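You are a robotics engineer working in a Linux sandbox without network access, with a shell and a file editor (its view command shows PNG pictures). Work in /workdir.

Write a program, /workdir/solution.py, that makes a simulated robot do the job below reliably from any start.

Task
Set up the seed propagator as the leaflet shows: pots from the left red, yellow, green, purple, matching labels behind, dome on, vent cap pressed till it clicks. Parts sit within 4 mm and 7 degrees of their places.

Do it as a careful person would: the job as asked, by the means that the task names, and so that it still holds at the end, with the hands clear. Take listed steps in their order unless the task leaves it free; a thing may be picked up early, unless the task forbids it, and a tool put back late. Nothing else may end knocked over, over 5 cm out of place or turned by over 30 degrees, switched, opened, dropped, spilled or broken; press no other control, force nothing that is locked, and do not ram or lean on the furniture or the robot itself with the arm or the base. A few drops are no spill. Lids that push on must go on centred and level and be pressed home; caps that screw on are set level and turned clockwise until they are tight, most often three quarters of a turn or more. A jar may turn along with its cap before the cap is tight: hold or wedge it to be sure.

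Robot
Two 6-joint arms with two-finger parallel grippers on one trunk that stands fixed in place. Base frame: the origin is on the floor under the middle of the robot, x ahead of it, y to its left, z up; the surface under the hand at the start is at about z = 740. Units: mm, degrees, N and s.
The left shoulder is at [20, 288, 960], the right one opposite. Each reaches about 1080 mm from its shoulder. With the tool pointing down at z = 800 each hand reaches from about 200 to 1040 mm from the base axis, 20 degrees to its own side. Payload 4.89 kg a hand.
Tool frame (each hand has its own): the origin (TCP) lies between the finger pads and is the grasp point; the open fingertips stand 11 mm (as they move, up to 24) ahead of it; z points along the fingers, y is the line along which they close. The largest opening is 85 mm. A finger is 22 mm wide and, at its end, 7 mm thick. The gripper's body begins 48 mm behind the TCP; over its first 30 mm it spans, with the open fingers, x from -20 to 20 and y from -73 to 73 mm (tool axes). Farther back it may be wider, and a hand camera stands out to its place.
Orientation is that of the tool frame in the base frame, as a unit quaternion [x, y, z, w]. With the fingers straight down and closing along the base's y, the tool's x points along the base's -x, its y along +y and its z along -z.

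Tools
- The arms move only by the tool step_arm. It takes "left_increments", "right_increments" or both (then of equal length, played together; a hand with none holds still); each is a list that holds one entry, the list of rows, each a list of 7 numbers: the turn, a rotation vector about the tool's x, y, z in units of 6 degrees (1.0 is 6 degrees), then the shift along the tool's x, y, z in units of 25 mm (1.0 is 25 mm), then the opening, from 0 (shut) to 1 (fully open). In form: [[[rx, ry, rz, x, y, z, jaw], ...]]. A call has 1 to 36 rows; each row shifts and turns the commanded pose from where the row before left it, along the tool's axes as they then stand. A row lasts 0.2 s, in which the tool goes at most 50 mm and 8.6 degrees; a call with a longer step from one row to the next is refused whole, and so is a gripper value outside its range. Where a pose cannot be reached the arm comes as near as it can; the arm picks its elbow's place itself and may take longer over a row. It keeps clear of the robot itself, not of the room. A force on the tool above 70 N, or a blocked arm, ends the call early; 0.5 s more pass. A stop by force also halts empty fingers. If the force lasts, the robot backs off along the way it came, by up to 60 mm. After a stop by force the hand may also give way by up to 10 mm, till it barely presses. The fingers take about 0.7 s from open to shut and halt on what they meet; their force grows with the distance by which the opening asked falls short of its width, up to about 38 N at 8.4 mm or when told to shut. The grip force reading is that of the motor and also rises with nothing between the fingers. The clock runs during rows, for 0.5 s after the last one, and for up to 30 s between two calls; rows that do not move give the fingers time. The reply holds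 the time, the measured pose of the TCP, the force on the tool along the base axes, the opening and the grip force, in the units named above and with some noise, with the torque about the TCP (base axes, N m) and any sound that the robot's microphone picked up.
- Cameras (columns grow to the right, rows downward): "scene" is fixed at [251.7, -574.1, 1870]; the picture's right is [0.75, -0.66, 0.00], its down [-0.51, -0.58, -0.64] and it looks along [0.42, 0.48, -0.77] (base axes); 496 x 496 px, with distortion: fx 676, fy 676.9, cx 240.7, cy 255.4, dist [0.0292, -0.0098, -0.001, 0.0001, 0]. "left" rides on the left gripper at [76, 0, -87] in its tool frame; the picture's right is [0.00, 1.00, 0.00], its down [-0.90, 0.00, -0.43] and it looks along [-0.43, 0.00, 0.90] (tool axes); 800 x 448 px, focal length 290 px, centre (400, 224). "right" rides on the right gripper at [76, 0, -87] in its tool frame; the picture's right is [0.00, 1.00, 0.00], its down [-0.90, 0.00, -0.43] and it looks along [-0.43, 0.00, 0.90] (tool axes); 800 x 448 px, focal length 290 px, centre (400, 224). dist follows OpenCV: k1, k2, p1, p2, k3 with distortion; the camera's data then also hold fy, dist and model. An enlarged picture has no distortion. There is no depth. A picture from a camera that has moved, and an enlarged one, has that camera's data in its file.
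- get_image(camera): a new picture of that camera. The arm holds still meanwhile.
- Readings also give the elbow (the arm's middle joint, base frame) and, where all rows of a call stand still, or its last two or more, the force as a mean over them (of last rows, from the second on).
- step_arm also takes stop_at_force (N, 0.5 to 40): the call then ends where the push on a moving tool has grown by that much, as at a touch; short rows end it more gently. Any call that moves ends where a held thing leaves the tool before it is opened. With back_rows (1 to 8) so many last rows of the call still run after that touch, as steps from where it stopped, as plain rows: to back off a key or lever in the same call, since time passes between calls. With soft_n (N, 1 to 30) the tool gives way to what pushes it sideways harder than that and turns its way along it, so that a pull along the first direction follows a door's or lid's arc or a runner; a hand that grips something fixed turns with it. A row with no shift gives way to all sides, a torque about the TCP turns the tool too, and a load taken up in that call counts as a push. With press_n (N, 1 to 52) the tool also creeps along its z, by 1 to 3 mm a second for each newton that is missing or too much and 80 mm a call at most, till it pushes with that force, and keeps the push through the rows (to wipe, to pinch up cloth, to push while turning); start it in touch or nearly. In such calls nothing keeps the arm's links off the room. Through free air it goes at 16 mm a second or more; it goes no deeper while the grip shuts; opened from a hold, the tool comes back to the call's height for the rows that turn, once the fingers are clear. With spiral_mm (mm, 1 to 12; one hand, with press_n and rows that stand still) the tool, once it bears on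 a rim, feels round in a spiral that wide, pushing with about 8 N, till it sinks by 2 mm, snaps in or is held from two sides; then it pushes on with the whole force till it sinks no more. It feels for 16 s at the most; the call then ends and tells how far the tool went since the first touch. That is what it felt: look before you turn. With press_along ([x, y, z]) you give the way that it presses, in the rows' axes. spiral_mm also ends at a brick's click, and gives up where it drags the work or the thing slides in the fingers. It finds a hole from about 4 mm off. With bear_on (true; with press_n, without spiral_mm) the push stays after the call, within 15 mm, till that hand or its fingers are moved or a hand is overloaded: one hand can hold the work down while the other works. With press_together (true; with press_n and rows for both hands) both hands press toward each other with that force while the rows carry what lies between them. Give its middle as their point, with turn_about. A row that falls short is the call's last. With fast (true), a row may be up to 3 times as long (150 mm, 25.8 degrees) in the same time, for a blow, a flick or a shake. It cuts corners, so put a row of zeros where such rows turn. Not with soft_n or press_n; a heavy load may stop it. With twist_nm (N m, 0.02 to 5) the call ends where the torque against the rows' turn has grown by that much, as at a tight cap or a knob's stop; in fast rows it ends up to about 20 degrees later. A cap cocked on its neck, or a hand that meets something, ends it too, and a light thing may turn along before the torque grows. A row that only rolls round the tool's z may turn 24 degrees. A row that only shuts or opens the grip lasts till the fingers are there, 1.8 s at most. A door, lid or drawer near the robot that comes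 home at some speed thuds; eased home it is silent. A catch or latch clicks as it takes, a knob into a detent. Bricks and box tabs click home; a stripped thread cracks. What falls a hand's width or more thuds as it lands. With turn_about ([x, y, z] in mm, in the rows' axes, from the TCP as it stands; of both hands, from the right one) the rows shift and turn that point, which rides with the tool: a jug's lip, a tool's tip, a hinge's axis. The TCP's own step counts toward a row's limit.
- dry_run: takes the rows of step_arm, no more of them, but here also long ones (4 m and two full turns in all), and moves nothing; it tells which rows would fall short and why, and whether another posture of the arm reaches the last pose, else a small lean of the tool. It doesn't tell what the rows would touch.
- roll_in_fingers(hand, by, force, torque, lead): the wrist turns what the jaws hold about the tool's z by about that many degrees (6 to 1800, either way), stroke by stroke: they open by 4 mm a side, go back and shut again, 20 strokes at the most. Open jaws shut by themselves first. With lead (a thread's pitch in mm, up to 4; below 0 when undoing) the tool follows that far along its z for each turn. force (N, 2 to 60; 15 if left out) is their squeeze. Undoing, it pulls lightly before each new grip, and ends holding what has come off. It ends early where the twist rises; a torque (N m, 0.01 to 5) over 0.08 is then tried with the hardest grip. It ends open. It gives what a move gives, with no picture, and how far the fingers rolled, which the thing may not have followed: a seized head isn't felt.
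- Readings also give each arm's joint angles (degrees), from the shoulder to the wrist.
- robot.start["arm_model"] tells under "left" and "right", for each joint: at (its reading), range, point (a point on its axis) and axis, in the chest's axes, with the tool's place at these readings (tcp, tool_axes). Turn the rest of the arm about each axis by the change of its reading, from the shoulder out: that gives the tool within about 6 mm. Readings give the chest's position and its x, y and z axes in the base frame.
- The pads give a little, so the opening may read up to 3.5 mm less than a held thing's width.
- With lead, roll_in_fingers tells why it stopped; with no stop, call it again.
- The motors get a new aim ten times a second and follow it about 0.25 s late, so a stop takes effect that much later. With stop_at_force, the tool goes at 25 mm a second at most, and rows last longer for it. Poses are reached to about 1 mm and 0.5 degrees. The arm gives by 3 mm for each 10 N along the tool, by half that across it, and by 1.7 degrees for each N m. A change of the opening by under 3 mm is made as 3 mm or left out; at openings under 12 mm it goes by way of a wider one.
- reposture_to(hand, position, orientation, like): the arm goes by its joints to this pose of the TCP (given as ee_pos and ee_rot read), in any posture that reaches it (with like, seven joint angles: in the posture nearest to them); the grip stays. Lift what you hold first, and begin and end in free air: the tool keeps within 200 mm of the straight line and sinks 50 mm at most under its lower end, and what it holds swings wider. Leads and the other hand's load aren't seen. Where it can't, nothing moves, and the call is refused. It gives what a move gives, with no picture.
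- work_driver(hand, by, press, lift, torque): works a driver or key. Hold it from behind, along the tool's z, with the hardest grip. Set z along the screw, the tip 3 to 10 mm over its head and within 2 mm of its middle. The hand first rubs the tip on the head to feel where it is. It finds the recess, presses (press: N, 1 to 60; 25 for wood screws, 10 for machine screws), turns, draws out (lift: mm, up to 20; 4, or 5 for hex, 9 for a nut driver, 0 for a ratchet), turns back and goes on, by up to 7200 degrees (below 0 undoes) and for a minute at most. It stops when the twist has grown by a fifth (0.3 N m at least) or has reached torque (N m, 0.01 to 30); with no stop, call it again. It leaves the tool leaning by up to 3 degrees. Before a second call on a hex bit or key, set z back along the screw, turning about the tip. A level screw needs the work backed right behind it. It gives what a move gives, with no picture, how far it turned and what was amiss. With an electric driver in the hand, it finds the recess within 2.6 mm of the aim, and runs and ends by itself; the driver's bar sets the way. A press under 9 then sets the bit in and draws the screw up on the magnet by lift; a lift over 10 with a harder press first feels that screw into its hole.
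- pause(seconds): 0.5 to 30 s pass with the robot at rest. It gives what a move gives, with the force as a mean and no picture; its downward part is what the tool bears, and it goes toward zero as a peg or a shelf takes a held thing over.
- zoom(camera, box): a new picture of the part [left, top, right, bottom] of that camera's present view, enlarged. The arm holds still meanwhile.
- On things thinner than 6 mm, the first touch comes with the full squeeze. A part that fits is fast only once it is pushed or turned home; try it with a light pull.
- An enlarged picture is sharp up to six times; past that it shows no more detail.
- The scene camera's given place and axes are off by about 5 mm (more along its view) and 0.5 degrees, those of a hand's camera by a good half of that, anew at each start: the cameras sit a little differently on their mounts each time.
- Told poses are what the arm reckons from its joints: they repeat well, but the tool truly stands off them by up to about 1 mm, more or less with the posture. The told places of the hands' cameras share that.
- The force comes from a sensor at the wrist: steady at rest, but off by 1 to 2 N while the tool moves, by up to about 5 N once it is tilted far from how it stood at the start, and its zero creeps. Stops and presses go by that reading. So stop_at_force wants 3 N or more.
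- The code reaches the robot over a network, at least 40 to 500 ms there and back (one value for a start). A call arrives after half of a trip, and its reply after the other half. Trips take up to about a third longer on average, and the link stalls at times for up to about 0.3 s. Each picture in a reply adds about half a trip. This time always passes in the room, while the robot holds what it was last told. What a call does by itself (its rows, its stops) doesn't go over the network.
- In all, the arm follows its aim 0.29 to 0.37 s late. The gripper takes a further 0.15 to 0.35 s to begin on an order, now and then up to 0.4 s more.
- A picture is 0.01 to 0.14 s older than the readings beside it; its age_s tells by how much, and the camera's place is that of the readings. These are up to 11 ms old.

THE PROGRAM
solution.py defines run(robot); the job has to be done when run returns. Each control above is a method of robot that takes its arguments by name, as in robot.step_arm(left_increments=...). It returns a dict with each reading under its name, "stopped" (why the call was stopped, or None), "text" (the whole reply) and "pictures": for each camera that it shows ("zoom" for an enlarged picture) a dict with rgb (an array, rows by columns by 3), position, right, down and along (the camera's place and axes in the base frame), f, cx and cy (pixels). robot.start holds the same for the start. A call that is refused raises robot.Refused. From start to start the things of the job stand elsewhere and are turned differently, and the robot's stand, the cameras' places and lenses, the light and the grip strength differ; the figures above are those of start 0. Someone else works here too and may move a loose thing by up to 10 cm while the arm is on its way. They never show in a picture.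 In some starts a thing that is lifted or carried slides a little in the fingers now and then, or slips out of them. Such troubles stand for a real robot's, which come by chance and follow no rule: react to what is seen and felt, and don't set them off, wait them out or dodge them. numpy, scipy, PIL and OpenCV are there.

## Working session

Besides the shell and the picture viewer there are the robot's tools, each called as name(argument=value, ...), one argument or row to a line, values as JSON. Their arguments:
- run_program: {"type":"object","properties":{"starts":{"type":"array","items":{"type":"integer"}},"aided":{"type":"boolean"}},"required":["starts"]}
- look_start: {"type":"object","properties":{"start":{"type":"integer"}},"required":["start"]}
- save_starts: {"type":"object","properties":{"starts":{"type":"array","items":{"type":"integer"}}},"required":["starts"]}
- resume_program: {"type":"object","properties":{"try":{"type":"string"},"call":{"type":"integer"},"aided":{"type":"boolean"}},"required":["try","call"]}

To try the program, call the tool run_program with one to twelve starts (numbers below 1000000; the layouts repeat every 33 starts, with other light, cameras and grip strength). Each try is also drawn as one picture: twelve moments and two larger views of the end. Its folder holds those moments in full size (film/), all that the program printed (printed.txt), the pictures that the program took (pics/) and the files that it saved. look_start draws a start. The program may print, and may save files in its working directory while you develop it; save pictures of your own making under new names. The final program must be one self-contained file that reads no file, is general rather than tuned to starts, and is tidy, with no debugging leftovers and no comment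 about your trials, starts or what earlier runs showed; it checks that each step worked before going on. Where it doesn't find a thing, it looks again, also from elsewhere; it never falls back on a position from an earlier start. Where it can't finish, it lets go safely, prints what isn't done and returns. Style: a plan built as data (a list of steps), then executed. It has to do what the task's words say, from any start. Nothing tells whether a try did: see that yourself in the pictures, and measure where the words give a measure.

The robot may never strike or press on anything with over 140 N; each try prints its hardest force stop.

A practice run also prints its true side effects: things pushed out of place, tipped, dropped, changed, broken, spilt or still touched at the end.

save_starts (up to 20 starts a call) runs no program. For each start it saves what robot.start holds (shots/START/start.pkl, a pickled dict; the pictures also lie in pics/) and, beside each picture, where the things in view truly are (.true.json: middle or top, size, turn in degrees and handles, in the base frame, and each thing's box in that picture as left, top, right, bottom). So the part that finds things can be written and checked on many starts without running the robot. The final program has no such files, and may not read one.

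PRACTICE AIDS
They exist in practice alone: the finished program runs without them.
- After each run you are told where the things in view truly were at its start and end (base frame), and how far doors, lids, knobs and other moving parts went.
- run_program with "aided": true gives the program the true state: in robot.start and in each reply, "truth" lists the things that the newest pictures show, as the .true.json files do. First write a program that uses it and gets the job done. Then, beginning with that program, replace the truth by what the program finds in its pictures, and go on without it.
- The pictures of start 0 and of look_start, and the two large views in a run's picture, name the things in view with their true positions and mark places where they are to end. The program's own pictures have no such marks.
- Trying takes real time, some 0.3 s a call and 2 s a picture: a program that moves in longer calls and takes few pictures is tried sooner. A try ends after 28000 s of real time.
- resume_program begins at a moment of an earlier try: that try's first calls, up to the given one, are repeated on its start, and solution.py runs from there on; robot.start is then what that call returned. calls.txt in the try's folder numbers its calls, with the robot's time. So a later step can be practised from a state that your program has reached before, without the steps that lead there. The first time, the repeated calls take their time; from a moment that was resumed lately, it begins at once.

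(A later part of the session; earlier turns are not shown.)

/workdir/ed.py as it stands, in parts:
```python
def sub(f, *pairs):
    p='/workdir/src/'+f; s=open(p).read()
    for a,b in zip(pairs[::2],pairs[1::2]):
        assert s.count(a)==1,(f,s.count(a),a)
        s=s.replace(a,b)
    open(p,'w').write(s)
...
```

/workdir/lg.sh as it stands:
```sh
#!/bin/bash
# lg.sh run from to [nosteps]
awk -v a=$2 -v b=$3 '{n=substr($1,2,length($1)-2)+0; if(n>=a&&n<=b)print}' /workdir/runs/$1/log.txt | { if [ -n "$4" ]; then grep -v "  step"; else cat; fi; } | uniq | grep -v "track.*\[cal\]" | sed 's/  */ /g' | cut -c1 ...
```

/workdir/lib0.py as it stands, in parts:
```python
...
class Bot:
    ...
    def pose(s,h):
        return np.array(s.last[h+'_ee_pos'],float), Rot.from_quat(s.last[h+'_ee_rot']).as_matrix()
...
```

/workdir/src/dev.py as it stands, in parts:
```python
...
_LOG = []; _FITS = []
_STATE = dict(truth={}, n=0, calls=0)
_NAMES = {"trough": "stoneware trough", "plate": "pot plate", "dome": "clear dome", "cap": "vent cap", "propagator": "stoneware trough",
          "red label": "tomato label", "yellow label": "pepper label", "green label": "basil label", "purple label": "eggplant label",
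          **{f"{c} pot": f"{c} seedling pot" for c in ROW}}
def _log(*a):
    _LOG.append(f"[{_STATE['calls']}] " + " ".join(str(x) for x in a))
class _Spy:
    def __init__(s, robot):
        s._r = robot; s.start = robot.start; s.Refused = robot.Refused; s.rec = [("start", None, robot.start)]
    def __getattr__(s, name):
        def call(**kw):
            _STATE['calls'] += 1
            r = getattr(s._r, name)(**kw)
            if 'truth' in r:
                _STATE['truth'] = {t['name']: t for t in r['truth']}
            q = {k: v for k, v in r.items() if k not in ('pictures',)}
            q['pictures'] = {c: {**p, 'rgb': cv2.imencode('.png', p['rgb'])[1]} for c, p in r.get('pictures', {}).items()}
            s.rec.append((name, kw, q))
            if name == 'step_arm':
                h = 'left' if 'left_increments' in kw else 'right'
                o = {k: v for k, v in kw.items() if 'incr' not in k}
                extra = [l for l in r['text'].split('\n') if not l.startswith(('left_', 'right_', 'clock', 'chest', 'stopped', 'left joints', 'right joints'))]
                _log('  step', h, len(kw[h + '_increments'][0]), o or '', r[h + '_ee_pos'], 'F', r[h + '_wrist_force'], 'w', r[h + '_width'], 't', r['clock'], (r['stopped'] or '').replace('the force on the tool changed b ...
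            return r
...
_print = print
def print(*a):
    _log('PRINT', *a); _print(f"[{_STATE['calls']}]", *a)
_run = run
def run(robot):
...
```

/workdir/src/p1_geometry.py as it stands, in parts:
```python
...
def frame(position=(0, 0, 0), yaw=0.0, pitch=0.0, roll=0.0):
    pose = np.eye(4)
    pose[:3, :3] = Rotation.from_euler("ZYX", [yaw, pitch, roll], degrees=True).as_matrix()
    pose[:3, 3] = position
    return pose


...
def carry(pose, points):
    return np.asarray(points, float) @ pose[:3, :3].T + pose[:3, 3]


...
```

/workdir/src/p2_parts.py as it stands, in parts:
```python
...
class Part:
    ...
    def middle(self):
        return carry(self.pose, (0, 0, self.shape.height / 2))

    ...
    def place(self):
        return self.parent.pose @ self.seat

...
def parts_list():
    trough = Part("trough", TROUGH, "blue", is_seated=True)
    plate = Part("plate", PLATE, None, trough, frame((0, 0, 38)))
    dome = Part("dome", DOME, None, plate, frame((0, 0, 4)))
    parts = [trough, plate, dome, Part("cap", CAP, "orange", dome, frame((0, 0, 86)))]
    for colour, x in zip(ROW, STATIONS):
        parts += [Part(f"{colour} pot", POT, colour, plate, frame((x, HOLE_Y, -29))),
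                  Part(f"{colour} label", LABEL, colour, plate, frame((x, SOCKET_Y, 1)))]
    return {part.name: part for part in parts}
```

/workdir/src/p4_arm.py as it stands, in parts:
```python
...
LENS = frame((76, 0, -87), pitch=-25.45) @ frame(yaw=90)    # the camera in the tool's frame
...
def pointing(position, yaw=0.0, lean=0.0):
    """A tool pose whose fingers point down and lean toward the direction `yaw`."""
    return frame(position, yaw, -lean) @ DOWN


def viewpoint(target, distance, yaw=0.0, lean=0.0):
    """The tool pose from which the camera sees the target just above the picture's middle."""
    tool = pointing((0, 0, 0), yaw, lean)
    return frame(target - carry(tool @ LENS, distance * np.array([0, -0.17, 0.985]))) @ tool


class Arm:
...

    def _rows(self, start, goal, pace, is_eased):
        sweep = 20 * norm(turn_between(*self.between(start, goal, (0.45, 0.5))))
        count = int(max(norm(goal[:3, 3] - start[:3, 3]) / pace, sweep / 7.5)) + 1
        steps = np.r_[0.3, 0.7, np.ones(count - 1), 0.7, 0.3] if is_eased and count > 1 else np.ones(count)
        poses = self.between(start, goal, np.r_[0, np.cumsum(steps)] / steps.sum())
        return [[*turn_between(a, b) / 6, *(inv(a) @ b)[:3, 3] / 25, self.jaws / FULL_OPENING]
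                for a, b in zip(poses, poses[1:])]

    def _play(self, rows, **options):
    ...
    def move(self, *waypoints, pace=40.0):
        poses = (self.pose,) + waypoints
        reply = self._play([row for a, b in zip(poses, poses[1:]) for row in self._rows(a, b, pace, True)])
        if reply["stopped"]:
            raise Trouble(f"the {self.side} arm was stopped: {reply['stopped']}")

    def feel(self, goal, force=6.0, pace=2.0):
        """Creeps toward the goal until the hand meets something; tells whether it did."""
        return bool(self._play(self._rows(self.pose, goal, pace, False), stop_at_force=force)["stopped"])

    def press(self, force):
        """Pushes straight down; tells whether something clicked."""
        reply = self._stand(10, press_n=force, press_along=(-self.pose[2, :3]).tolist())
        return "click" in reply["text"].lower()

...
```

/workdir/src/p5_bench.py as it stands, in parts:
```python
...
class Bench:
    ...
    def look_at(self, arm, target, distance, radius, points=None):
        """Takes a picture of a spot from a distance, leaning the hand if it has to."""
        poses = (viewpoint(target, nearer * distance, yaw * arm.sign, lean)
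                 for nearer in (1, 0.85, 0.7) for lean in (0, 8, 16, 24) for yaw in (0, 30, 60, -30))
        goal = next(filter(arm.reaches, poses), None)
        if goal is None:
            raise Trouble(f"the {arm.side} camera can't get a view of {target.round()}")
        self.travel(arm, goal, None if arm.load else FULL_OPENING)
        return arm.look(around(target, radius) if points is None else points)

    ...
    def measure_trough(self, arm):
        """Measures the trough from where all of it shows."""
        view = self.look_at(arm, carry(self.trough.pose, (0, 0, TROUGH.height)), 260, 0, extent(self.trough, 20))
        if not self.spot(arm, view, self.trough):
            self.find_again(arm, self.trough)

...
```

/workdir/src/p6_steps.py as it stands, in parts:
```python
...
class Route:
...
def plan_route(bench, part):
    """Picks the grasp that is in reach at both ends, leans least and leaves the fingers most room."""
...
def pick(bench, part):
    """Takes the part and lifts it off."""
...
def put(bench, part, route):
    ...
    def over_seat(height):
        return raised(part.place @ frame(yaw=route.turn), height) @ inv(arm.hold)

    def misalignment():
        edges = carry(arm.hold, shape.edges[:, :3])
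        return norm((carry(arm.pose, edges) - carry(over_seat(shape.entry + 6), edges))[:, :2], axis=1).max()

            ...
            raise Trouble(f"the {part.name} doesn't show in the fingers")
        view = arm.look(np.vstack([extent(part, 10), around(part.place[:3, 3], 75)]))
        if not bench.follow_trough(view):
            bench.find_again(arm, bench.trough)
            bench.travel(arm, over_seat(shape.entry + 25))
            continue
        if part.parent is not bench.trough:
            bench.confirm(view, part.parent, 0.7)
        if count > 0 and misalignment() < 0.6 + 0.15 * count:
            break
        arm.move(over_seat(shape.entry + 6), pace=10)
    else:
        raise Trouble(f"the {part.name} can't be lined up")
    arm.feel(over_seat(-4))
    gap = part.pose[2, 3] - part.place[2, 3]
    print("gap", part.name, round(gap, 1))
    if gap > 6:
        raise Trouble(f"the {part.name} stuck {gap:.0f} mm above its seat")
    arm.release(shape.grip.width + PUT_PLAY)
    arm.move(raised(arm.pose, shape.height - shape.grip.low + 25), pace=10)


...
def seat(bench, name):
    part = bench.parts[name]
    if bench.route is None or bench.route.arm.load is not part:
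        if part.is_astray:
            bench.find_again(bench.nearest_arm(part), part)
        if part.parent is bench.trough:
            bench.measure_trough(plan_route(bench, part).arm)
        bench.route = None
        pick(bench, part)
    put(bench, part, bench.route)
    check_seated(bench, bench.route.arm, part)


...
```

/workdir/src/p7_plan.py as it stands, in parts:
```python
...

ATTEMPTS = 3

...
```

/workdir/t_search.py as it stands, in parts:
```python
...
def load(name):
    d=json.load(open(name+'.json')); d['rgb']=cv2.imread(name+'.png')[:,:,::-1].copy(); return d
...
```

```bash
cd /workdir && python3 - <<'E'
from ed import *
sub('p4_arm.py','''    def _rows(self, start, goal, pace, is_eased):
''','''    def _path(self, waypoints, pace, is_eased):
        poses = (self.pose,) + waypoints
        return [row for a, b in zip(poses, poses[1:]) for row in self._rows(a, b, pace, is_eased)]

    def _rows(self, start, goal, pace, is_eased):
''','''        poses = (self.pose,) + waypoints
        reply = self._play([row for a, b in zip(poses, poses[1:]) for row in self._rows(a, b, pace, True)])
''','''        reply = self._play(self._path(waypoints, pace, True))
''','''    def feel(self, goal, force=6.0, pace=2.0):
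        """Creeps toward the goal until the hand meets something; tells whether it did."""
        return bool(self._play(self._rows(self.pose, goal, pace, False), stop_at_force=force)["stopped"])
''','''    def feel(self, *waypoints, force=6.0, pace=2.0):
        """Creeps along until the hand meets something; tells whether it did."""
        return bool(self._play(self._path(waypoints, pace, False), stop_at_force=force)["stopped"])
''','''        return "click" in reply["text"].lower()''','''        return any(sound in str(reply.get("heard")) for sound in ("snap", "click"))''',
'''def viewpoint(target, distance, yaw=0.0, lean=0.0):
    """The tool pose from which the camera sees the target just above the picture's middle."""
    tool = pointing((0, 0, 0), yaw, lean)
    return frame(target - carry(tool @ LENS, distance * np.array([0, -0.17, 0.985]))) @ tool
''','''def viewpoint(target, distance, yaw=0.0, lean=0.0, above=10.0):
    """The tool pose from which the camera sees the target some degrees above the picture's middle."""
    tool = pointing((0, 0, 0), yaw, lean)
    return frame(target - carry(tool @ LENS @ frame(roll=above), (0, 0, distance))) @ tool
''')
sub('p5_bench.py','''        poses = (viewpoint(target, nearer * distance, yaw * arm.sign, lean)
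''','''        poses = (viewpoint(target, nearer * distance, yaw * arm.sign, lean, 26 if arm.load else 10)
''')
sub('p6_steps.py','''misalignment() < 0.6 + 0.15 * count''','''misalignment() < 1.0 + 0.15 * count''',
'''    arm.feel(over_seat(-4))
    gap = part.pose[2, 3] - part.place[2, 3]
    print("gap", part.name, round(gap, 1))
    if gap > 6:
''','''    arm.feel(over_seat(shape.entry + 1), over_seat(-4))
    if part.pose[2, 3] - part.place[2, 3] > 2.5:
        print("gap first", part.name, round(part.pose[2, 3] - part.place[2, 3], 1))
        arm.feel(over_seat(-4), force=13, pace=1)
    gap = part.pose[2, 3] - part.place[2, 3]
    print("gap", part.name, round(gap, 1))
    if gap > 4:
''','''        if part.parent is bench.trough:
            bench.measure_trough(plan_route(bench, part).arm)
        bench.route = None
        pick(bench, part)
''','''        bench.route = None
        pick(bench, part)
    if part.parent is bench.trough:
        bench.measure_trough(bench.route.arm)
''')
sub('p2_parts.py','frame((0, 0, 86)))]','frame((0, 0, 86)))]')
sub('p7_plan.py','ATTEMPTS = 3','ATTEMPTS = 2')
sub('dev.py','''    _LOG.append(f"[{_STATE['calls']}] " + " ".join(str(x) for x in a))''','''    _LOG.append(f"[{_STATE['calls']}] " + " ".join(str(x) for x in a))
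_TRUE = {}
def _note_truth(ts):
    for t in ts:
        if 'centre' not in t: continue
        o = _TRUE.get(t['name']); _TRUE[t['name']] = t
        held = [_NAMES[a.load.name] for a in _STATE['arms'] if a.load is not None]
        if t['name'] in held: _TRUE.pop(t['name'])
        elif o and norm(np.subtract(o['centre'], t['centre'])) > 4:
            _log('MOVED', t['name'], o['centre'], t['centre'], 'yaw', o.get('yaw'), t.get('yaw'), 'tilt', t.get('tilt'))
_STATE['arms'] = []
_ai = Arm.__init__
def _ainit(s, *a):
    _ai(s, *a); _STATE['arms'].append(s)
Arm.__init__ = _ainit''',
'''for t in r['truth']}
''','''for t in r['truth']}
                _note_truth(r['truth'])
''',
'''('left_', 'right_', 'clock', 'chest', 'stopped', 'left joints', 'right joints')''','''('left_', 'right_', 'clock', 'chest', 'stopped', 'left joints', 'right joints')''',
'''    _log('PRINT', *a); _print(f"[{_STATE['calls']}]", *a)''','''    _log('PRINT', *a)
    if a[0] not in ('gap', 'seat'): _print(f"[{_STATE['calls']}]", *a)''')
E
./build.sh
```

```text
1363 solution.py
```

run_program(
  starts=[0,7,2,14,23,16],
  aided=true,
)

```text
start 0: the program ran to its end; ended at 589 s after 263 calls; force stops 0; side effects: none; picture: runs/015_start0/film.png
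truly, at the start (base frame, mm): stoneware trough middle [886.0, 82.0, 766.0], turned -87.0 degrees; pot plate middle [817.0, 326.0, 769.0], turned 0.0 degrees; clear dome middle [817.0, 454.0, 798.0], turned 0.0 degrees; red seedling pot middle [792.0, -213.0, 778.0], turned -90.0 degrees; tomato label middle [857.0, -127.0, 773.0], turned -90.0 degrees; yellow seedling pot middle [705.0, -127.0, 778.0], turned -90.0 degrees; pepper label middle [899.0, -213.0, 773.0], turned -90.0 degrees; green seedling pot middle [783.0, -134.0, 778.0], turned 88.0 degrees; basil label middle [857.0, -213.0, 773.0], turned -90.0 degrees; purple seedling pot middle [705.0, -213.0, 778.0], turned -90.0 degrees; eggplant label middle [899.0, -127.0, 773.0], turned -90.0 degrees; vent cap middle [945.0, -170.0, 760.0], turned -90.0 degrees
truly, at the end (base frame, mm): stoneware trough middle [886.0, 82.0, 766.0], turned -87.0 degrees; pot plate middle [887.0, 82.0, 795.0], turned -87.0 degrees; clear dome middle [886.0, 82.0, 828.0], turned -87.0 degrees; red seedling pot middle [872.0, 193.0, 775.0], turned -17.0 degrees; tomato label middle [913.0, 194.0, 800.0], turned -87.0 degrees; yellow seedling pot middle [875.0, 127.0, 775.0], turned -98.0 degrees; pepper label middle [916.0, 128.0, 800.0], turned -87.0 degrees; green seedling pot middle [880.0, 37.0, 775.0], turned 121.0 degrees; basil label middle [920.0, 39.0, 800.0], turned -88.0 degrees; purple seedling pot middle [882.0, -29.0, 775.0], turned -48.0 degrees; eggplant label middle [924.0, -28.0, 800.0], turned -87.0 degrees; vent cap middle [886.0, 82.0, 876.0], turned -78.0 degrees; dome board middle [817.0, 390.0, 746.0], turned -90.0 degrees
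calls 263 cpu 81

start 7: the program ran to its end; ended at 405 s after 200 calls; force stops 0; side effects: none; picture: runs/015_start7/film.png
truly, at the start (base frame, mm): stoneware trough middle [852.0, 40.0, 766.0], turned -90.0 degrees; pot plate middle [867.0, 276.0, 769.0], turned 0.0 degrees; clear dome middle [867.0, 404.0, 798.0], turned 0.0 degrees; red seedling pot middle [842.0, -263.0, 778.0], turned -90.0 degrees; tomato label middle [907.0, -177.0, 773.0], turned -90.0 degrees; yellow seedling pot middle [755.0, -177.0, 778.0], turned -90.0 degrees; pepper label middle [949.0, -263.0, 773.0], turned -90.0 degrees; green seedling pot middle [830.0, -186.0, 778.0], turned 162.0 degrees; basil label middle [907.0, -263.0, 773.0], turned -90.0 degrees; purple seedling pot middle [755.0, -263.0, 778.0], turned -90.0 degrees; eggplant label middle [949.0, -177.0, 773.0], turned -90.0 degrees; vent cap middle [995.0, -220.0, 760.0], turned -90.0 degrees; seedling board middle [867.0, -220.0, 753.0], turned -90.0 degrees
truly, at the end (base frame, mm): stoneware trough middle [852.0, 40.0, 766.0], turned -90.0 degrees; pot plate middle [853.0, 41.0, 795.0], turned -90.0 degrees; clear dome middle [867.0, 404.0, 798.0], turned 0.0 degrees; red seedling pot middle [843.0, 151.0, 775.0], turned -50.0 degrees; tomato label middle [884.0, 152.0, 800.0], turned -90.0 degrees; yellow seedling pot middle [843.0, 86.0, 775.0], turned -100.0 degrees; pepper label middle [949.0, -263.0, 773.0], turned -90.0 degrees; green seedling pot middle [843.0, -4.0, 775.0], turned -168.0 degrees; basil label middle [907.0, -263.0, 773.0], turned -90.0 degrees; purple seedling pot middle [843.0, -70.0, 775.0], turned -40.0 degrees; eggplant label middle [949.0,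 -177.0, 773.0], turned -90.0 degrees; vent cap middle [995.0, -220.0, 760.0], turned -90.0 degrees; seedling board middle [867.0, -220.0, 753.0], turned -90.0 degrees; propagator leaflet middle [1132.0, 40.0, 873.0], turned -90.0 degrees; yellow t-shirt middle [1037.0, -435.0, 746.0], its own corners (two of the hem, then the upper outer ends) [[871.0, -559.0, 742.0], [1203.0, -559.0, 742.0], [1105.0, -456.0, 745.0], [968.0, -451.0, 745.0]], the middle of its top edge [1037.0, -535.0, 746.0], 51% lying open
truly, parts that move: breaker panel door turns from 0 (shut) to 100 (open) degrees: 0 at the start, 0 to 0 on the way, 0 at the end
[63] gap first plate 11.1
[64] Trying to set the plate into the trough: the plate stuck 11 mm above its seat.
[200] Trying to stick the yellow label in: neither hand can take the yellow label to its place.
[200] Trying to stick the yellow label in: neither hand can take the yellow label to its place.
[200] Not done: stick the yellow label in; stick the green label in; stick the purple label in; put the dome on; set the vent cap on; press the vent cap home; take the hands away
calls 200 cpu 80

start 2: the program ran to its end; ended at 539 s after 259 calls; force stops 0; side effects: none; picture: runs/015_start2/film.png
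truly, at the start (base frame, mm): stoneware trough middle [802.0, 240.0, 766.0], turned -90.0 degrees; pot plate middle [817.0, 476.0, 769.0], turned 0.0 degrees; clear dome middle [797.0, 669.0, 798.0], turned -29.0 degrees; red seedling pot middle [792.0, -63.0, 778.0], turned -90.0 degrees; tomato label middle [857.0, 23.0, 773.0], turned -90.0 degrees; yellow seedling pot middle [705.0, 23.0, 778.0], turned -90.0 degrees; pepper label middle [899.0, -63.0, 773.0], turned -90.0 degrees; green seedling pot middle [792.0, 23.0, 778.0], turned -90.0 degrees; basil label middle [857.0, -63.0, 773.0], turned -90.0 degrees; purple seedling pot middle [705.0, -63.0, 778.0], turned -90.0 degrees; eggplant label middle [899.0, 23.0, 773.0], turned -90.0 degrees; vent cap middle [945.0, -20.0, 760.0], turned -90.0 degrees; dome board middle [817.0, 540.0, 746.0], turned -90.0 degrees; seedling board middle [817.0, -20.0, 753.0], turned -90.0 degrees
truly, at the end (base frame, mm): stoneware trough middle [802.0, 240.0, 766.0], turned -90.0 degrees; pot plate middle [803.0, 240.0, 795.0], turned -90.0 degrees; clear dome middle [803.0, 240.0, 828.0], turned -90.0 degrees; red seedling pot middle [793.0, 352.0, 775.0], turned -20.0 degrees; tomato label middle [834.0, 351.0, 800.0], turned -90.0 degrees; yellow seedling pot middle [793.0, 285.0, 775.0], turned -110.0 degrees; pepper label middle [834.0, 285.0, 800.0], turned -91.0 degrees; green seedling pot middle [793.0, 195.0, 775.0], turned -30.0 degrees; basil label middle [834.0, 195.0, 800.0], turned -90.0 degrees; purple seedling pot middle [793.0, 129.0, 775.0], turned -110.0 degrees; eggplant label middle [834.0, 129.0, 800.0], turned -89.0 degrees; vent cap middle [803.0, 240.0, 876.0], turned -70.0 degrees
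[64] gap first plate 11.8
calls 259 cpu 90

start 14: the program ran to its end; ended at 506 s after 269 calls; force stops 0; side effects: none; picture: runs/015_start14/film.png
truly, at the start (base frame, mm): stoneware trough middle [802.0, 140.0, 766.0], turned -90.0 degrees; pot plate middle [736.0, 362.0, 769.0], turned -177.0 degrees; clear dome middle [817.0, 504.0, 798.0], turned 0.0 degrees; red seedling pot middle [792.0, -163.0, 778.0], turned -90.0 degrees; tomato label middle [857.0, -77.0, 773.0], turned -90.0 degrees; yellow seedling pot middle [705.0, -77.0, 778.0], turned -90.0 degrees; pepper label middle [899.0, -163.0, 773.0], turned -90.0 degrees; green seedling pot middle [792.0, -77.0, 778.0], turned -90.0 degrees; basil label middle [857.0, -163.0, 773.0], turned -90.0 degrees; purple seedling pot middle [705.0, -163.0, 778.0], turned -90.0 degrees; eggplant label middle [899.0, -77.0, 773.0], turned -90.0 degrees; vent cap middle [945.0, -120.0, 760.0], turned -90.0 degrees; seedling board middle [817.0, -120.0, 753.0], turned -90.0 degrees
truly, at the end (base frame, mm): stoneware trough middle [802.0, 140.0, 766.0], turned -90.0 degrees; pot plate middle [803.0, 140.0, 795.0], turned -90.0 degrees; clear dome middle [802.0, 140.0, 828.0], turned -90.0 degrees; red seedling pot middle [793.0, 251.0, 775.0], turned -61.0 degrees; tomato label middle [833.0, 251.0, 800.0], turned -89.0 degrees; yellow seedling pot middle [793.0, 185.0, 775.0], turned -100.0 degrees; pepper label middle [833.0, 185.0, 800.0], turned -90.0 degrees; green seedling pot middle [793.0, 95.0, 775.0], turned -20.0 degrees; basil label middle [834.0, 95.0, 800.0], turned -90.0 degrees; purple seedling pot middle [794.0, 29.0, 775.0], turned -50.0 degrees; eggplant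 label middle [834.0, 29.0, 800.0], turned -90.0 degrees; vent cap middle [802.0, 140.0, 876.0], turned -70.0 degrees
truly, parts that move: laundry lamp switch turns from -12 (shut) to 12 (open) degrees: 12 at the start, 12 to 12 on the way, 12 at the end
calls 269 cpu 84

start 23: the program ran to its end; ended at 566 s after 289 calls; force stops 0; side effects: none; picture: runs/015_start23/film.png
truly, at the start (base frame, mm): stoneware trough middle [802.0, 90.0, 766.0], turned -90.0 degrees; pot plate middle [759.0, 316.0, 769.0], turned -4.0 degrees; clear dome middle [811.0, 513.0, 798.0], turned -16.0 degrees; red seedling pot middle [790.0, -211.0, 778.0], turned -89.0 degrees; tomato label middle [854.0, -124.0, 773.0], turned -89.0 degrees; yellow seedling pot middle [684.0, -138.0, 778.0], turned -96.0 degrees; pepper label middle [897.0, -209.0, 773.0], turned -89.0 degrees; green seedling pot middle [789.0, -125.0, 778.0], turned -89.0 degrees; basil label middle [855.0, -210.0, 773.0], turned -89.0 degrees; purple seedling pot middle [703.0, -213.0, 778.0], turned -89.0 degrees; eggplant label middle [896.0, -123.0, 773.0], turned -89.0 degrees; vent cap middle [942.0, -165.0, 760.0], turned -89.0 degrees; dome board middle [817.0, 390.0, 746.0], turned -90.0 degrees; seedling board middle [814.0, -168.0, 753.0], turned -89.0 degrees
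truly, at the end (base frame, mm): stoneware trough middle [802.0, 90.0, 766.0], turned -90.0 degrees; pot plate middle [802.0, 90.0, 795.0], turned -90.0 degrees; clear dome middle [801.0, 91.0, 828.0], turned -90.0 degrees; red seedling pot middle [792.0, 201.0, 775.0], turned -59.0 degrees; tomato label middle [832.0, 201.0, 800.0], turned -90.0 degrees; yellow seedling pot middle [792.0, 135.0, 775.0], turned -106.0 degrees; pepper label middle [833.0, 135.0, 800.0], turned -90.0 degrees; green seedling pot middle [792.0, 45.0, 775.0], turned -59.0 degrees; basil label middle [833.0, 45.0, 800.0], turned -89.0 degrees; purple seedling pot middle [792.0, -21.0, 775.0], turned -50.0 degrees; eggplant label middle [833.0, -21.0, 800.0], turned -89.0 degrees; vent cap middle [801.0, 91.0, 876.0], turned -69.0 degrees; dome board middle [817.0, 390.0, 746.0], turned -90.0 degrees
[147] gap first purple pot 4.8
[148] Trying to set the purple pot in: the purple pot stuck 4 mm above its seat.
calls 289 cpu 92

start 16: the program ran to its end; ended at 528 s after 274 calls; force stops 0; side effects: sp vent is still touched; picture: runs/015_start16/film.png
truly, at the start (base frame, mm): stoneware trough middle [802.0, 190.0, 766.0], turned -90.0 degrees; pot plate middle [817.0, 426.0, 769.0], turned 0.0 degrees; clear dome middle [835.0, 621.0, 798.0], turned -25.0 degrees; red seedling pot middle [770.0, -110.0, 778.0], turned 86.0 degrees; tomato label middle [853.0, -24.0, 773.0], turned -91.0 degrees; yellow seedling pot middle [701.0, -21.0, 778.0], turned -91.0 degrees; pepper label middle [893.0, -110.0, 773.0], turned -91.0 degrees; green seedling pot middle [788.0, -22.0, 778.0], turned -91.0 degrees; basil label middle [851.0, -110.0, 773.0], turned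 -91.0 degrees; purple seedling pot middle [699.0, -107.0, 778.0], turned -91.0 degrees; eggplant label middle [895.0, -24.0, 773.0], turned -91.0 degrees; vent cap middle [940.0, -68.0, 760.0], turned -91.0 degrees; seedling board middle [812.0, -66.0, 753.0], turned -91.0 degrees
truly, at the end (base frame, mm): stoneware trough middle [802.0, 190.0, 766.0], turned -90.0 degrees; pot plate middle [803.0, 190.0, 795.0], turned -90.0 degrees; clear dome middle [803.0, 190.0, 828.0], turned -90.0 degrees; red seedling pot middle [793.0, 301.0, 775.0], turned 66.0 degrees; tomato label middle [834.0, 302.0, 800.0], turned -90.0 degrees; yellow seedling pot middle [793.0, 235.0, 775.0], turned -112.0 degrees; pepper label middle [834.0, 235.0, 800.0], turned -90.0 degrees; green seedling pot middle [793.0, 146.0, 775.0], turned -31.0 degrees; basil label middle [834.0, 146.0, 800.0], turned -91.0 degrees; purple seedling pot middle [792.0, 79.0, 775.0], turned -111.0 degrees; eggplant label middle [834.0, 79.0, 800.0], turned -90.0 degrees; vent cap middle [809.0, 195.0, 883.0], turned 32.0 degrees; propagator leaflet middle [1089.0, 163.0, 873.0], turned -90.0 degrees; seedling board middle [812.0, -66.0, 753.0], turned -91.0 degrees; dome board middle [817.0, 490.0, 746.0], turned -90.0 degrees
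[252] Trying to set the vent cap on: the cap slipped out of the fingers.
[273] gap first cap 12.5
[274] Trying to set the vent cap on: the cap stuck 6 mm above its seat.
[274] Not done: set the vent cap on; press the vent cap home; take the hands away
calls 274 cpu 95
```

```bash
cd /workdir; grep -h "MOVED\|left the tool" runs/015_*/log.txt | cut -c1-250; echo; ./lg.sh 015_start16 236 274 | grep -v "propagator\|track dome" | cut -c1-170
```

```text
[252]   step right 6  [938.0, -68.9, 852.0] F [-1.1, 0.5, -0.8] w 28.7 t 487.7 stopped in row 6 (right hand): the held thing left the tool; the commanded pose is now the measured one 

[236] track plate OK h0.34 s0.60 c1.00 m0.45 [800.9 190.5 777.1] -89.7 t0.3 ERR [-2.2 0.4 -0.9] 0.3 tilt 0.3/0
[237] step left 1 [801.6, 188.8, 890.3] F [0.1, -0.1, -1.7] w 38.1 t 458.0 
[239] track plate OK h0.32 s0.68 c1.00 m0.46 [800.6 190.5 777.2] -89.8 t0.3 ERR [-2.5 0.5 -0.8] 0.2 tilt 0.3/0
[240] step left 11 {'stop_at_force': 6.0} [802.7, 189.4, 873.8] F [-0.1, 0.3, -0.1] w 38.1 t 462.5 stopped in row 11 (left hand): TOUCH 
[240] PRINT gap dome -0.2
[241] step left 1 [802.3, 189.7, 873.6] F [-0.3, 0.0, -0.6] w 44.4 t 464.4 
[242] step left 8 [801.7, 189.6, 920.5] F [-0.2, 0.3, -0.9] w 44.4 t 466.8 
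[243] PRINT seat dome [-0.3 1.6 3.9] 0.4
[243] route cap right lean 15 yaw 10 turn 120
[244] step left 12 [450.9, 350.1, 1002.1] F [0.2, 0.3, 0.0] w 85.0 t 472.4 
[245] step right 17 [933.2, -68.6, 810.2] F [-0.8, -0.1, 0.2] w 50.4 t 476.7 
[246] track cap OK h1.00 s0.95 c0.90 m0.68 [940.7 -68.5 751.2] -0.0 t0.1 ERR [ 0.7 -0.5 -0.8] 0.0 tilt 0.1/0
[247] step right 1 [937.0, -69.7, 799.7] F [-0.7, 0.7, -0.5] w 50.4 t 478.2 
[248] step right 8 {'stop_at_force': 6.0} [937.7, -69.2, 778.3] F [-0.5, 0.7, 0.1] w 50.4 t 480.6 
[249] track cap OK h1.00 s0.97 c0.76 m0.73 [940.5 -68.4 751.2] -0.0 t0.2 ERR [ 0.5 -0.3 -0.8] 0.0 tilt 0.2/0
[250] step right 1 [937.6, -69.2, 778.2] F [-0.4, 0.8, 0.1] w 37.1 t 483.3 
[251] step right 6 [937.5, -69.4, 795.7] F [-0.5, 0.3, -0.6] w 37.1 t 485.3 
[252] step right 6 [938.0, -68.9, 852.0] F [-1.1, 0.5, -0.8] w 28.7 t 487.7 stopped in row 6 (right hand): the held thing left the tool; the commanded pose is now the mea
[252] PRINT Trying to set the vent cap on: the cap slipped out of the fingers.
[253] step right 1 [938.1, -68.7, 852.1] F [-1.1, 0.3, -1.2] w 34.6 t 488.9 
[254] step right 8 [839.5, -67.7, 1031.1] F [-0.8, 0.3, -0.4] w 85.0 t 491.4 
[255] search cap OK h1.00 s0.64 c0.83 m0.58 [916.4 -86.5 752.4] -0.0 t0.0 ERR [ 0.4 -1.5 0.4] 0.0 tilt 0.0/180
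[255] search cap no h1.00 s0.49 c0.86 m0.59 [923.2 -86.9 740.7] -0.0 t0.0 ERR [ 7.2 -1.9 -11.3] 0.0 tilt 0.0/180
[255] route cap right lean 15 yaw 10 turn 120
[256] step right 9 [913.0, -86.8, 815.1] F [-0.4, 0.4, 0.3] w 50.4 t 497.8 
[257] track cap OK h0.98 s0.71 c0.81 m0.51 [909.2 -86.9 759.2] 0.0 t0.1 ERR [-6.8 -1.9 7.2] 0.0 tilt 0.1/180
[257] route cap right lean 15 yaw 10 turn 120
[258] step right 1 [912.9, -87.0, 823.2] F [-0.7, 0.4, 0.0] w 50.4 t 501.0 
[259] step right 2 [904.9, -87.8, 820.8] F [-0.8, 0.4, -0.6] w 50.4 t 502.2 
[260] track cap OK h0.96 s0.69 c0.87 m0.52 [908.4 -87.2 759.6] 0.0 t0.1 ERR [-7.6 -2.2 7.6] 0.0 tilt 0.1/180
[261] step right 1 [905.1, -87.8, 808.5] F [-1.0, 0.7, -0.6] w 50.4 t 503.6 
[262] step right 8 {'stop_at_force': 6.0} [904.2, -87.2, 785.2] F [-0.3, -0.1, -0.5] w 50.4 t 506.0 
[263] track cap OK h0.95 s0.66 c0.64 m0.48 [908.2 -87. 757.3] 0.0 t0.1 ERR [-7.7 -2. 5.3] 0.0 tilt 0.1/180
[264] step right 1 [904.9, -87.9, 785.4] F [0.0, 0.2, -0.4] w 38.1 t 508.7 
[265] step right 6 [904.4, -87.4, 803.9] F [-0.7, -0.4, -0.8] w 38.1 t 510.7 
[266] step right 6 [904.0, -87.6, 859.8] F [-0.2, 0.3, -0.6] w 38.1 t 513.3 
[267] step right 14 [797.1, 187.8, 926.4] F [-0.1, -0.2, -0.3] w 38.1 t 516.9 
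[268] track cap OK h0.86 s0.70 c0.81 m0.47 [800.7 190. 898.6] 30.2 t1.1 ERR [-5.5 -5.1 5.6] 0.0 tilt 1.1/179
[268] track cap OK h0.86 s0.70 c0.81 m0.48 [800.7 190. 898.5] 30.1 t1.1 ERR [-5.4 -5.1 5.5] 0.0 tilt 1.1/179
[270] step right 5 [800.7, 186.6, 908.6] F [-0.2, 0.2, 0.5] w 38.1 t 520.3 
[271] track cap OK h0.88 s0.71 c0.80 m0.45 [803.1 188.6 880.9] 30.1 t1.3 ERR [-5.7 -5.4 5.9] 0.0 tilt 1.3/179
[271] track cap OK h0.91 s0.61 c0.70 m0.55 [809. 193.4 876.4] 30.1 t4.6 ERR [ 0.5 -0.2 1.4] 0.0 tilt 4.6/179
[273] step right 10 {'stop_at_force': 6.0} [801.0, 188.0, 908.3] F [0.1, 0.2, 0.7] w 38.1 t 523.5 stopped in row 6 (right hand): TOUCH 
[273] PRINT gap first cap 12.5
[274] step right 17 {'stop_at_force': 13} [800.6, 187.3, 901.9] F [-1.0, -0.2, 1.6] w 37.4 t 527.6 stopped in row 17 (right hand): TOUCH 
[274] PRINT gap cap 6.0
[274] PRINT Trying to set the vent cap on: the cap stuck 6 mm above its seat.
[274] PRINT Not done: set the vent cap on; press the vent cap home; take the hands away
```

```bash
cd /workdir && ./lg.sh 015_start7 44 76 | cut -c1-170; echo; ./lg.sh 015_start23 134 158 | grep -v "propagator" | cut -c1-170
```

```text
[44] step left 15 [866.2, 275.5, 829.2] F [-1.0, 0.2, -0.5] w 21.6 t 121.5 
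[45] track plate OK h0.90 s1.00 c1.00 m0.80 [866. 275.3 751.9] -0.1 t0.1 ERR [-1. -0.7 -0.1] -0.1 tilt 0.1/0
[46] step left 1 [866.1, 275.4, 818.2] F [-0.2, 0.2, 0.2] w 21.6 t 122.7 
[47] step left 12 {'stop_at_force': 6.0} [865.6, 275.2, 785.2] F [-0.5, 0.3, 0.6] w 21.6 t 126.0 
[48] track plate OK h0.71 s0.88 c1.00 m0.80 [866.3 275.5 752. ] -0.1 t0.1 ERR [-0.7 -0.5 0. ] -0.1 tilt 0.1/0
[49] step left 1 [865.6, 275.1, 785.4] F [-0.4, 0.2, 2.1] w 9.9 t 127.9 
[50] step left 6 [865.6, 275.5, 802.2] F [-0.5, 0.2, -2.0] w 9.9 t 129.8 
[51] step left 6 [865.4, 275.0, 842.7] F [0.0, 0.4, -1.6] w 9.9 t 132.2 
[52] step left 16 [880.1, 39.3, 979.1] F [0.5, 0.1, -0.9] w 9.9 t 136.2 
[53] search trough OK h1.00 s0.58 c0.65 m0.54 [858.9 41.1 742.2] 90.0 t0.1 ERR [6.9 1.1 2.2] -0.0 tilt 0.1/0
[54] step left 8 [857.8, 41.5, 852.9] F [-0.9, 0.6, -0.8] w 9.9 t 139.3 
[55] track plate OK h0.77 s0.80 c1.00 m0.70 [857.5 41.1 819.6] -90.4 t0.2 ERR [-1.4 0.1 -0.4] -0.4 tilt 0.2/0
[55] track plate OK h0.77 s0.80 c1.00 m0.70 [857.5 41.1 819.6] -90.4 t0.2 ERR [-1.5 0.1 -0.4] -0.4 tilt 0.2/0
[56] track propagator OK h0.31 s0.81 c1.00 m0.72 [854. 40.9 741.4] -90.1 t0.1 ERR [1.9 0.9 1.4] -0.1 tilt 0.1/0
[57] step left 5 [858.8, 41.8, 833.9] F [-0.4, 0.7, -1.0] w 9.9 t 141.8 
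[58] track plate OK h0.77 s0.78 c1.00 m0.75 [858.7 41.1 800.7] -90.4 t0.3 ERR [-1.3 -0.8 -0.3] -0.4 tilt 0.3/0
[58] track plate OK h0.77 s0.79 c1.00 m0.75 [858.7 41.1 800.7] -90.4 t0.3 ERR [-1.3 -0.8 -0.3] -0.4 tilt 0.3/0
[59] track propagator OK h0.21 s0.93 c1.00 m0.71 [856.5 39.5 741.7] -90.1 t0.1 ERR [ 4.5 -0.5 1.7] -0.1 tilt 0.1/0
[60] step left 1 [859.2, 41.6, 833.7] F [0.1, 1.0, -0.5] w 9.9 t 143.5 
[61] track plate OK h0.77 s0.76 c1.00 m0.74 [859. 41.1 800.3] -89.8 t0.3 ERR [-1. -0.9 0.3] 0.2 tilt 0.3/0
[61] track plate OK h0.77 s0.77 c1.00 m0.74 [859. 41.1 800.3] -89.8 t0.2 ERR [-1. -0.9 0.3] 0.2 tilt 0.2/0
[62] track propagator OK h0.32 s0.75 c1.00 m0.74 [853.9 37.9 741.3] -90.1 t0.1 ERR [ 1.9 -2.1 1.3] -0.1 tilt 0.1/0
[63] step left 13 {'stop_at_force': 6.0} [859.8, 41.0, 824.8] F [-0.5, 1.0, 1.3] w 9.9 t 146.5 stopped in row 9 (left hand): TOUCH 
[63] PRINT gap first plate 11.1
[64] step left 16 {'stop_at_force': 13} [859.2, 41.0, 824.3] F [0.0, 0.8, 2.1] w 9.9 t 149.3 stopped in row 11 (left hand): TOUCH 
[64] PRINT gap plate 10.6
[64] PRINT Trying to set the plate into the trough: the plate stuck 11 mm above its seat.
[65] step left 6 [858.7, 41.2, 844.1] F [-0.5, 0.5, -0.9] w 9.9 t 151.2 
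[66] step left 8 [886.7, 41.6, 981.7] F [-0.2, -0.9, -0.4] w 9.9 t 153.6 
[67] search trough OK h0.63 s0.97 c0.70 m0.78 [851.1 39.6 739.9] 89.9 t0.0 ERR [-1. -0.4 -0.1] -0.1 tilt 0.0/0
[68] step left 7 [855.2, 41.2, 1073.9] F [0.0, -0.8, -0.5] w 9.9 t 156.6 
[69] search trough OK h1.00 s0.99 c0.82 m0.75 [851.3 39.7 740. ] 89.9 t0.1 ERR [-0.7 -0.3 0. ] -0.1 tilt 0.1/0
[70] step left 11 [852.0, 40.0, 849.8] F [-0.3, 0.8, -0.4] w 9.9 t 160.4 
[71] track plate OK h0.77 s0.82 c1.00 m0.71 [852. 39.7 816.8] -89.8 t0.9 ERR [-1.2 -0.2 -0.2] 0.2 tilt 0.9/1
[71] track plate OK h0.77 s0.81 c1.00 m0.72 [852. 39.7 816.8] -89.8 t0.9 ERR [-1.3 -0.2 -0.2] 0.2 tilt 0.9/1
[72] track propagator OK h0.37 s0.99 c1.00 m0.66 [851. 39.3 740. ] -90.1 t0.1 ERR [-1. -0.8 0. ] -0.1 tilt 0.1/0
[73] step left 5 [851.7, 39.5, 830.5] F [-0.3, 1.2, -0.4] w 9.9 t 162.9 
[74] track plate OK h0.77 s0.78 c1.00 m0.74 [851. 39.4 797.5] -90.1 t0.3 ERR [-1. -0.6 0.5] -0.1 tilt 0.3/0
[75] track propagator OK h0.48 s0.94 c1.00 m0.69 [850.6 42.1 742.5] -90.1 t0.1 ERR [-1.4 2.1 2.5] -0.1 tilt 0.1/0
[76] step left 13 {'stop_at_force': 6.0} [852.0, 40.4, 811.3] F [-1.5, 0.8, 0.2] w 9.9 t 167.4 stopped in row 13 (left hand): TOUCH 
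[76] PRINT gap plate 0.2

[134] track purple pot OK h1.00 s0.99 c0.83 m0.76 [ 703.3 -214. 751.2] -0.0 t0.1 ERR [ 0.2 -0.9 -0.3] 0.0 tilt 0.1/0
[135] step right 1 [703.7, -214.5, 809.1] F [-0.1, 0.3, 3.1] w 51.3 t 292.4 
[136] step right 6 [703.0, -214.6, 826.1] F [0.0, -0.2, -1.2] w 51.3 t 294.4 
[137] step right 5 [703.1, -214.6, 858.5] F [0.1, -0.1, -0.8] w 51.3 t 296.5 
[138] step right 11 [791.5, -22.2, 863.5] F [-0.2, 0.0, -0.8] w 51.3 t 299.5 
[139] track purple pot OK h0.90 s0.95 c0.97 m0.70 [791.6 -23.2 805.5] 40.0 t0.2 ERR [ 0.5 -1.2 -1. ] 0.0 tilt 0.2/0
[139] track purple pot OK h0.90 s0.96 c0.97 m0.69 [791.6 -23.2 805.5] 40.0 t0.2 ERR [ 0.5 -1.2 -1. ] 0.0 tilt 0.2/0
[140] track plate OK h0.17 s0.85 c1.00 m0.71 [801.5 89. 776.5] -89.9 t0.9 ERR [ 0.5 -1.3 -1.5] 0.1 tilt 0.9/0
[141] step right 6 [791.6, -21.8, 843.0] F [-0.2, -0.2, -0.3] w 51.3 t 302.6 
[142] track purple pot OK h0.89 s0.96 c0.92 m0.68 [791.4 -21.9 785. ] 40.0 t0.9 ERR [ 0.5 -1.3 -0.5] 0.0 tilt 0.9/1
[142] track purple pot OK h0.89 s0.96 c0.92 m0.68 [791.3 -21.9 785. ] 40.0 t0.9 ERR [ 0.5 -1.3 -0.5] 0.0 tilt 0.9/1
[143] track plate OK h0.21 s0.82 c1.00 m0.71 [802. 89.7 776.6] -90.0 t1.4 ERR [ 0.9 -0.7 -1.4] 0.0 tilt 1.4/0
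[144] step right 1 [791.7, -20.6, 841.6] F [-0.1, -0.2, -0.2] w 51.3 t 304.7 
[145] track purple pot OK h0.90 s0.94 c0.92 m0.68 [791.9 -20.4 783.6] 40.0 t1.4 ERR [-0.3 -1. -0.9] 0.0 tilt 1.4/1
[145] track purple pot OK h0.90 s0.94 c0.92 m0.68 [791.8 -20.4 783.7] 40.0 t1.4 ERR [-0.4 -1. -0.8] 0.0 tilt 1.4/1
[146] track plate OK h0.19 s0.85 c1.00 m0.71 [801.8 89.7 776.4] -90.0 t1.8 ERR [ 0.7 -0.8 -1.6] 0.0 tilt 1.8/0
[147] step right 23 {'stop_at_force': 6.0} [792.1, -20.4, 806.7] F [0.0, 0.2, 0.6] w 51.3 t 310.6 stopped in row 21 (right hand): TOUCH 
[147] PRINT gap first purple pot 4.8
[148] step right 9 {'stop_at_force': 13} [792.2, -20.3, 806.2] F [-0.1, 0.2, 1.1] w 51.3 t 313.1 stopped in row 9 (right hand): TOUCH 
[148] PRINT gap purple pot 4.3
[148] PRINT Trying to set the purple pot in: the purple pot stuck 4 mm above its seat.
[149] step right 6 [792.5, -20.7, 825.6] F [0.0, 0.2, -0.8] w 51.3 t 315.1 
[150] step right 5 [792.2, -20.8, 849.9] F [-0.1, 0.0, -0.8] w 51.3 t 317.0 
[151] step right 1 [792.3, -20.7, 860.1] F [-0.5, -0.2, -0.9] w 51.3 t 318.0 
[152] track purple pot OK h0.91 s0.95 c0.91 m0.70 [791.9 -20.3 802.2] 40.0 t1.2 ERR [ 0. -0.8 -1.3] 0.0 tilt 1.2/1
[152] track purple pot OK h0.90 s0.99 c0.91 m0.71 [791.7 -20.4 802.3] 40.0 t1.2 ERR [-0.1 -0.9 -1.2] 0.0 tilt 1.2/1
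[153] track plate OK h0.18 s0.98 c1.00 m0.73 [801.5 89.3 776.9] -89.9 t0.4 ERR [ 0.4 -0.8 -1.1] 0.1 tilt 0.4/0
[154] step right 5 [791.3, -21.1, 844.1] F [-0.1, 0.1, -0.1] w 51.3 t 321.0 
[155] track purple pot OK h0.90 s0.93 c0.91 m0.70 [791.8 -21.9 786. ] 40.3 t0.4 ERR [ 0.6 -0.9 -1.5] 0.0 tilt 0.4/0
[155] track purple pot OK h0.90 s0.93 c0.91 m0.70 [791.7 -22. 786.1] 40.3 t0.3 ERR [ 0.5 -1. -1.4] 0.0 tilt 0.3/0
[156] track plate OK h0.20 s0.98 c1.00 m0.69 [801.8 89.1 776.6] -90.0 t0.2 ERR [ 0.7 -0.9 -1.4] -0.0 tilt 0.2/0
[157] step right 23 {'stop_at_force': 6.0} [791.9, -21.0, 806.0] F [0.4, 0.0, 0.7] w 51.3 t 327.7 stopped in row 23 (right hand): TOUCH 
[157] PRINT gap purple pot 0.4
[158] step right 1 [791.8, -21.0, 806.0] F [0.2, -0.2, 0.5] w 58.5 t 329.1 
```

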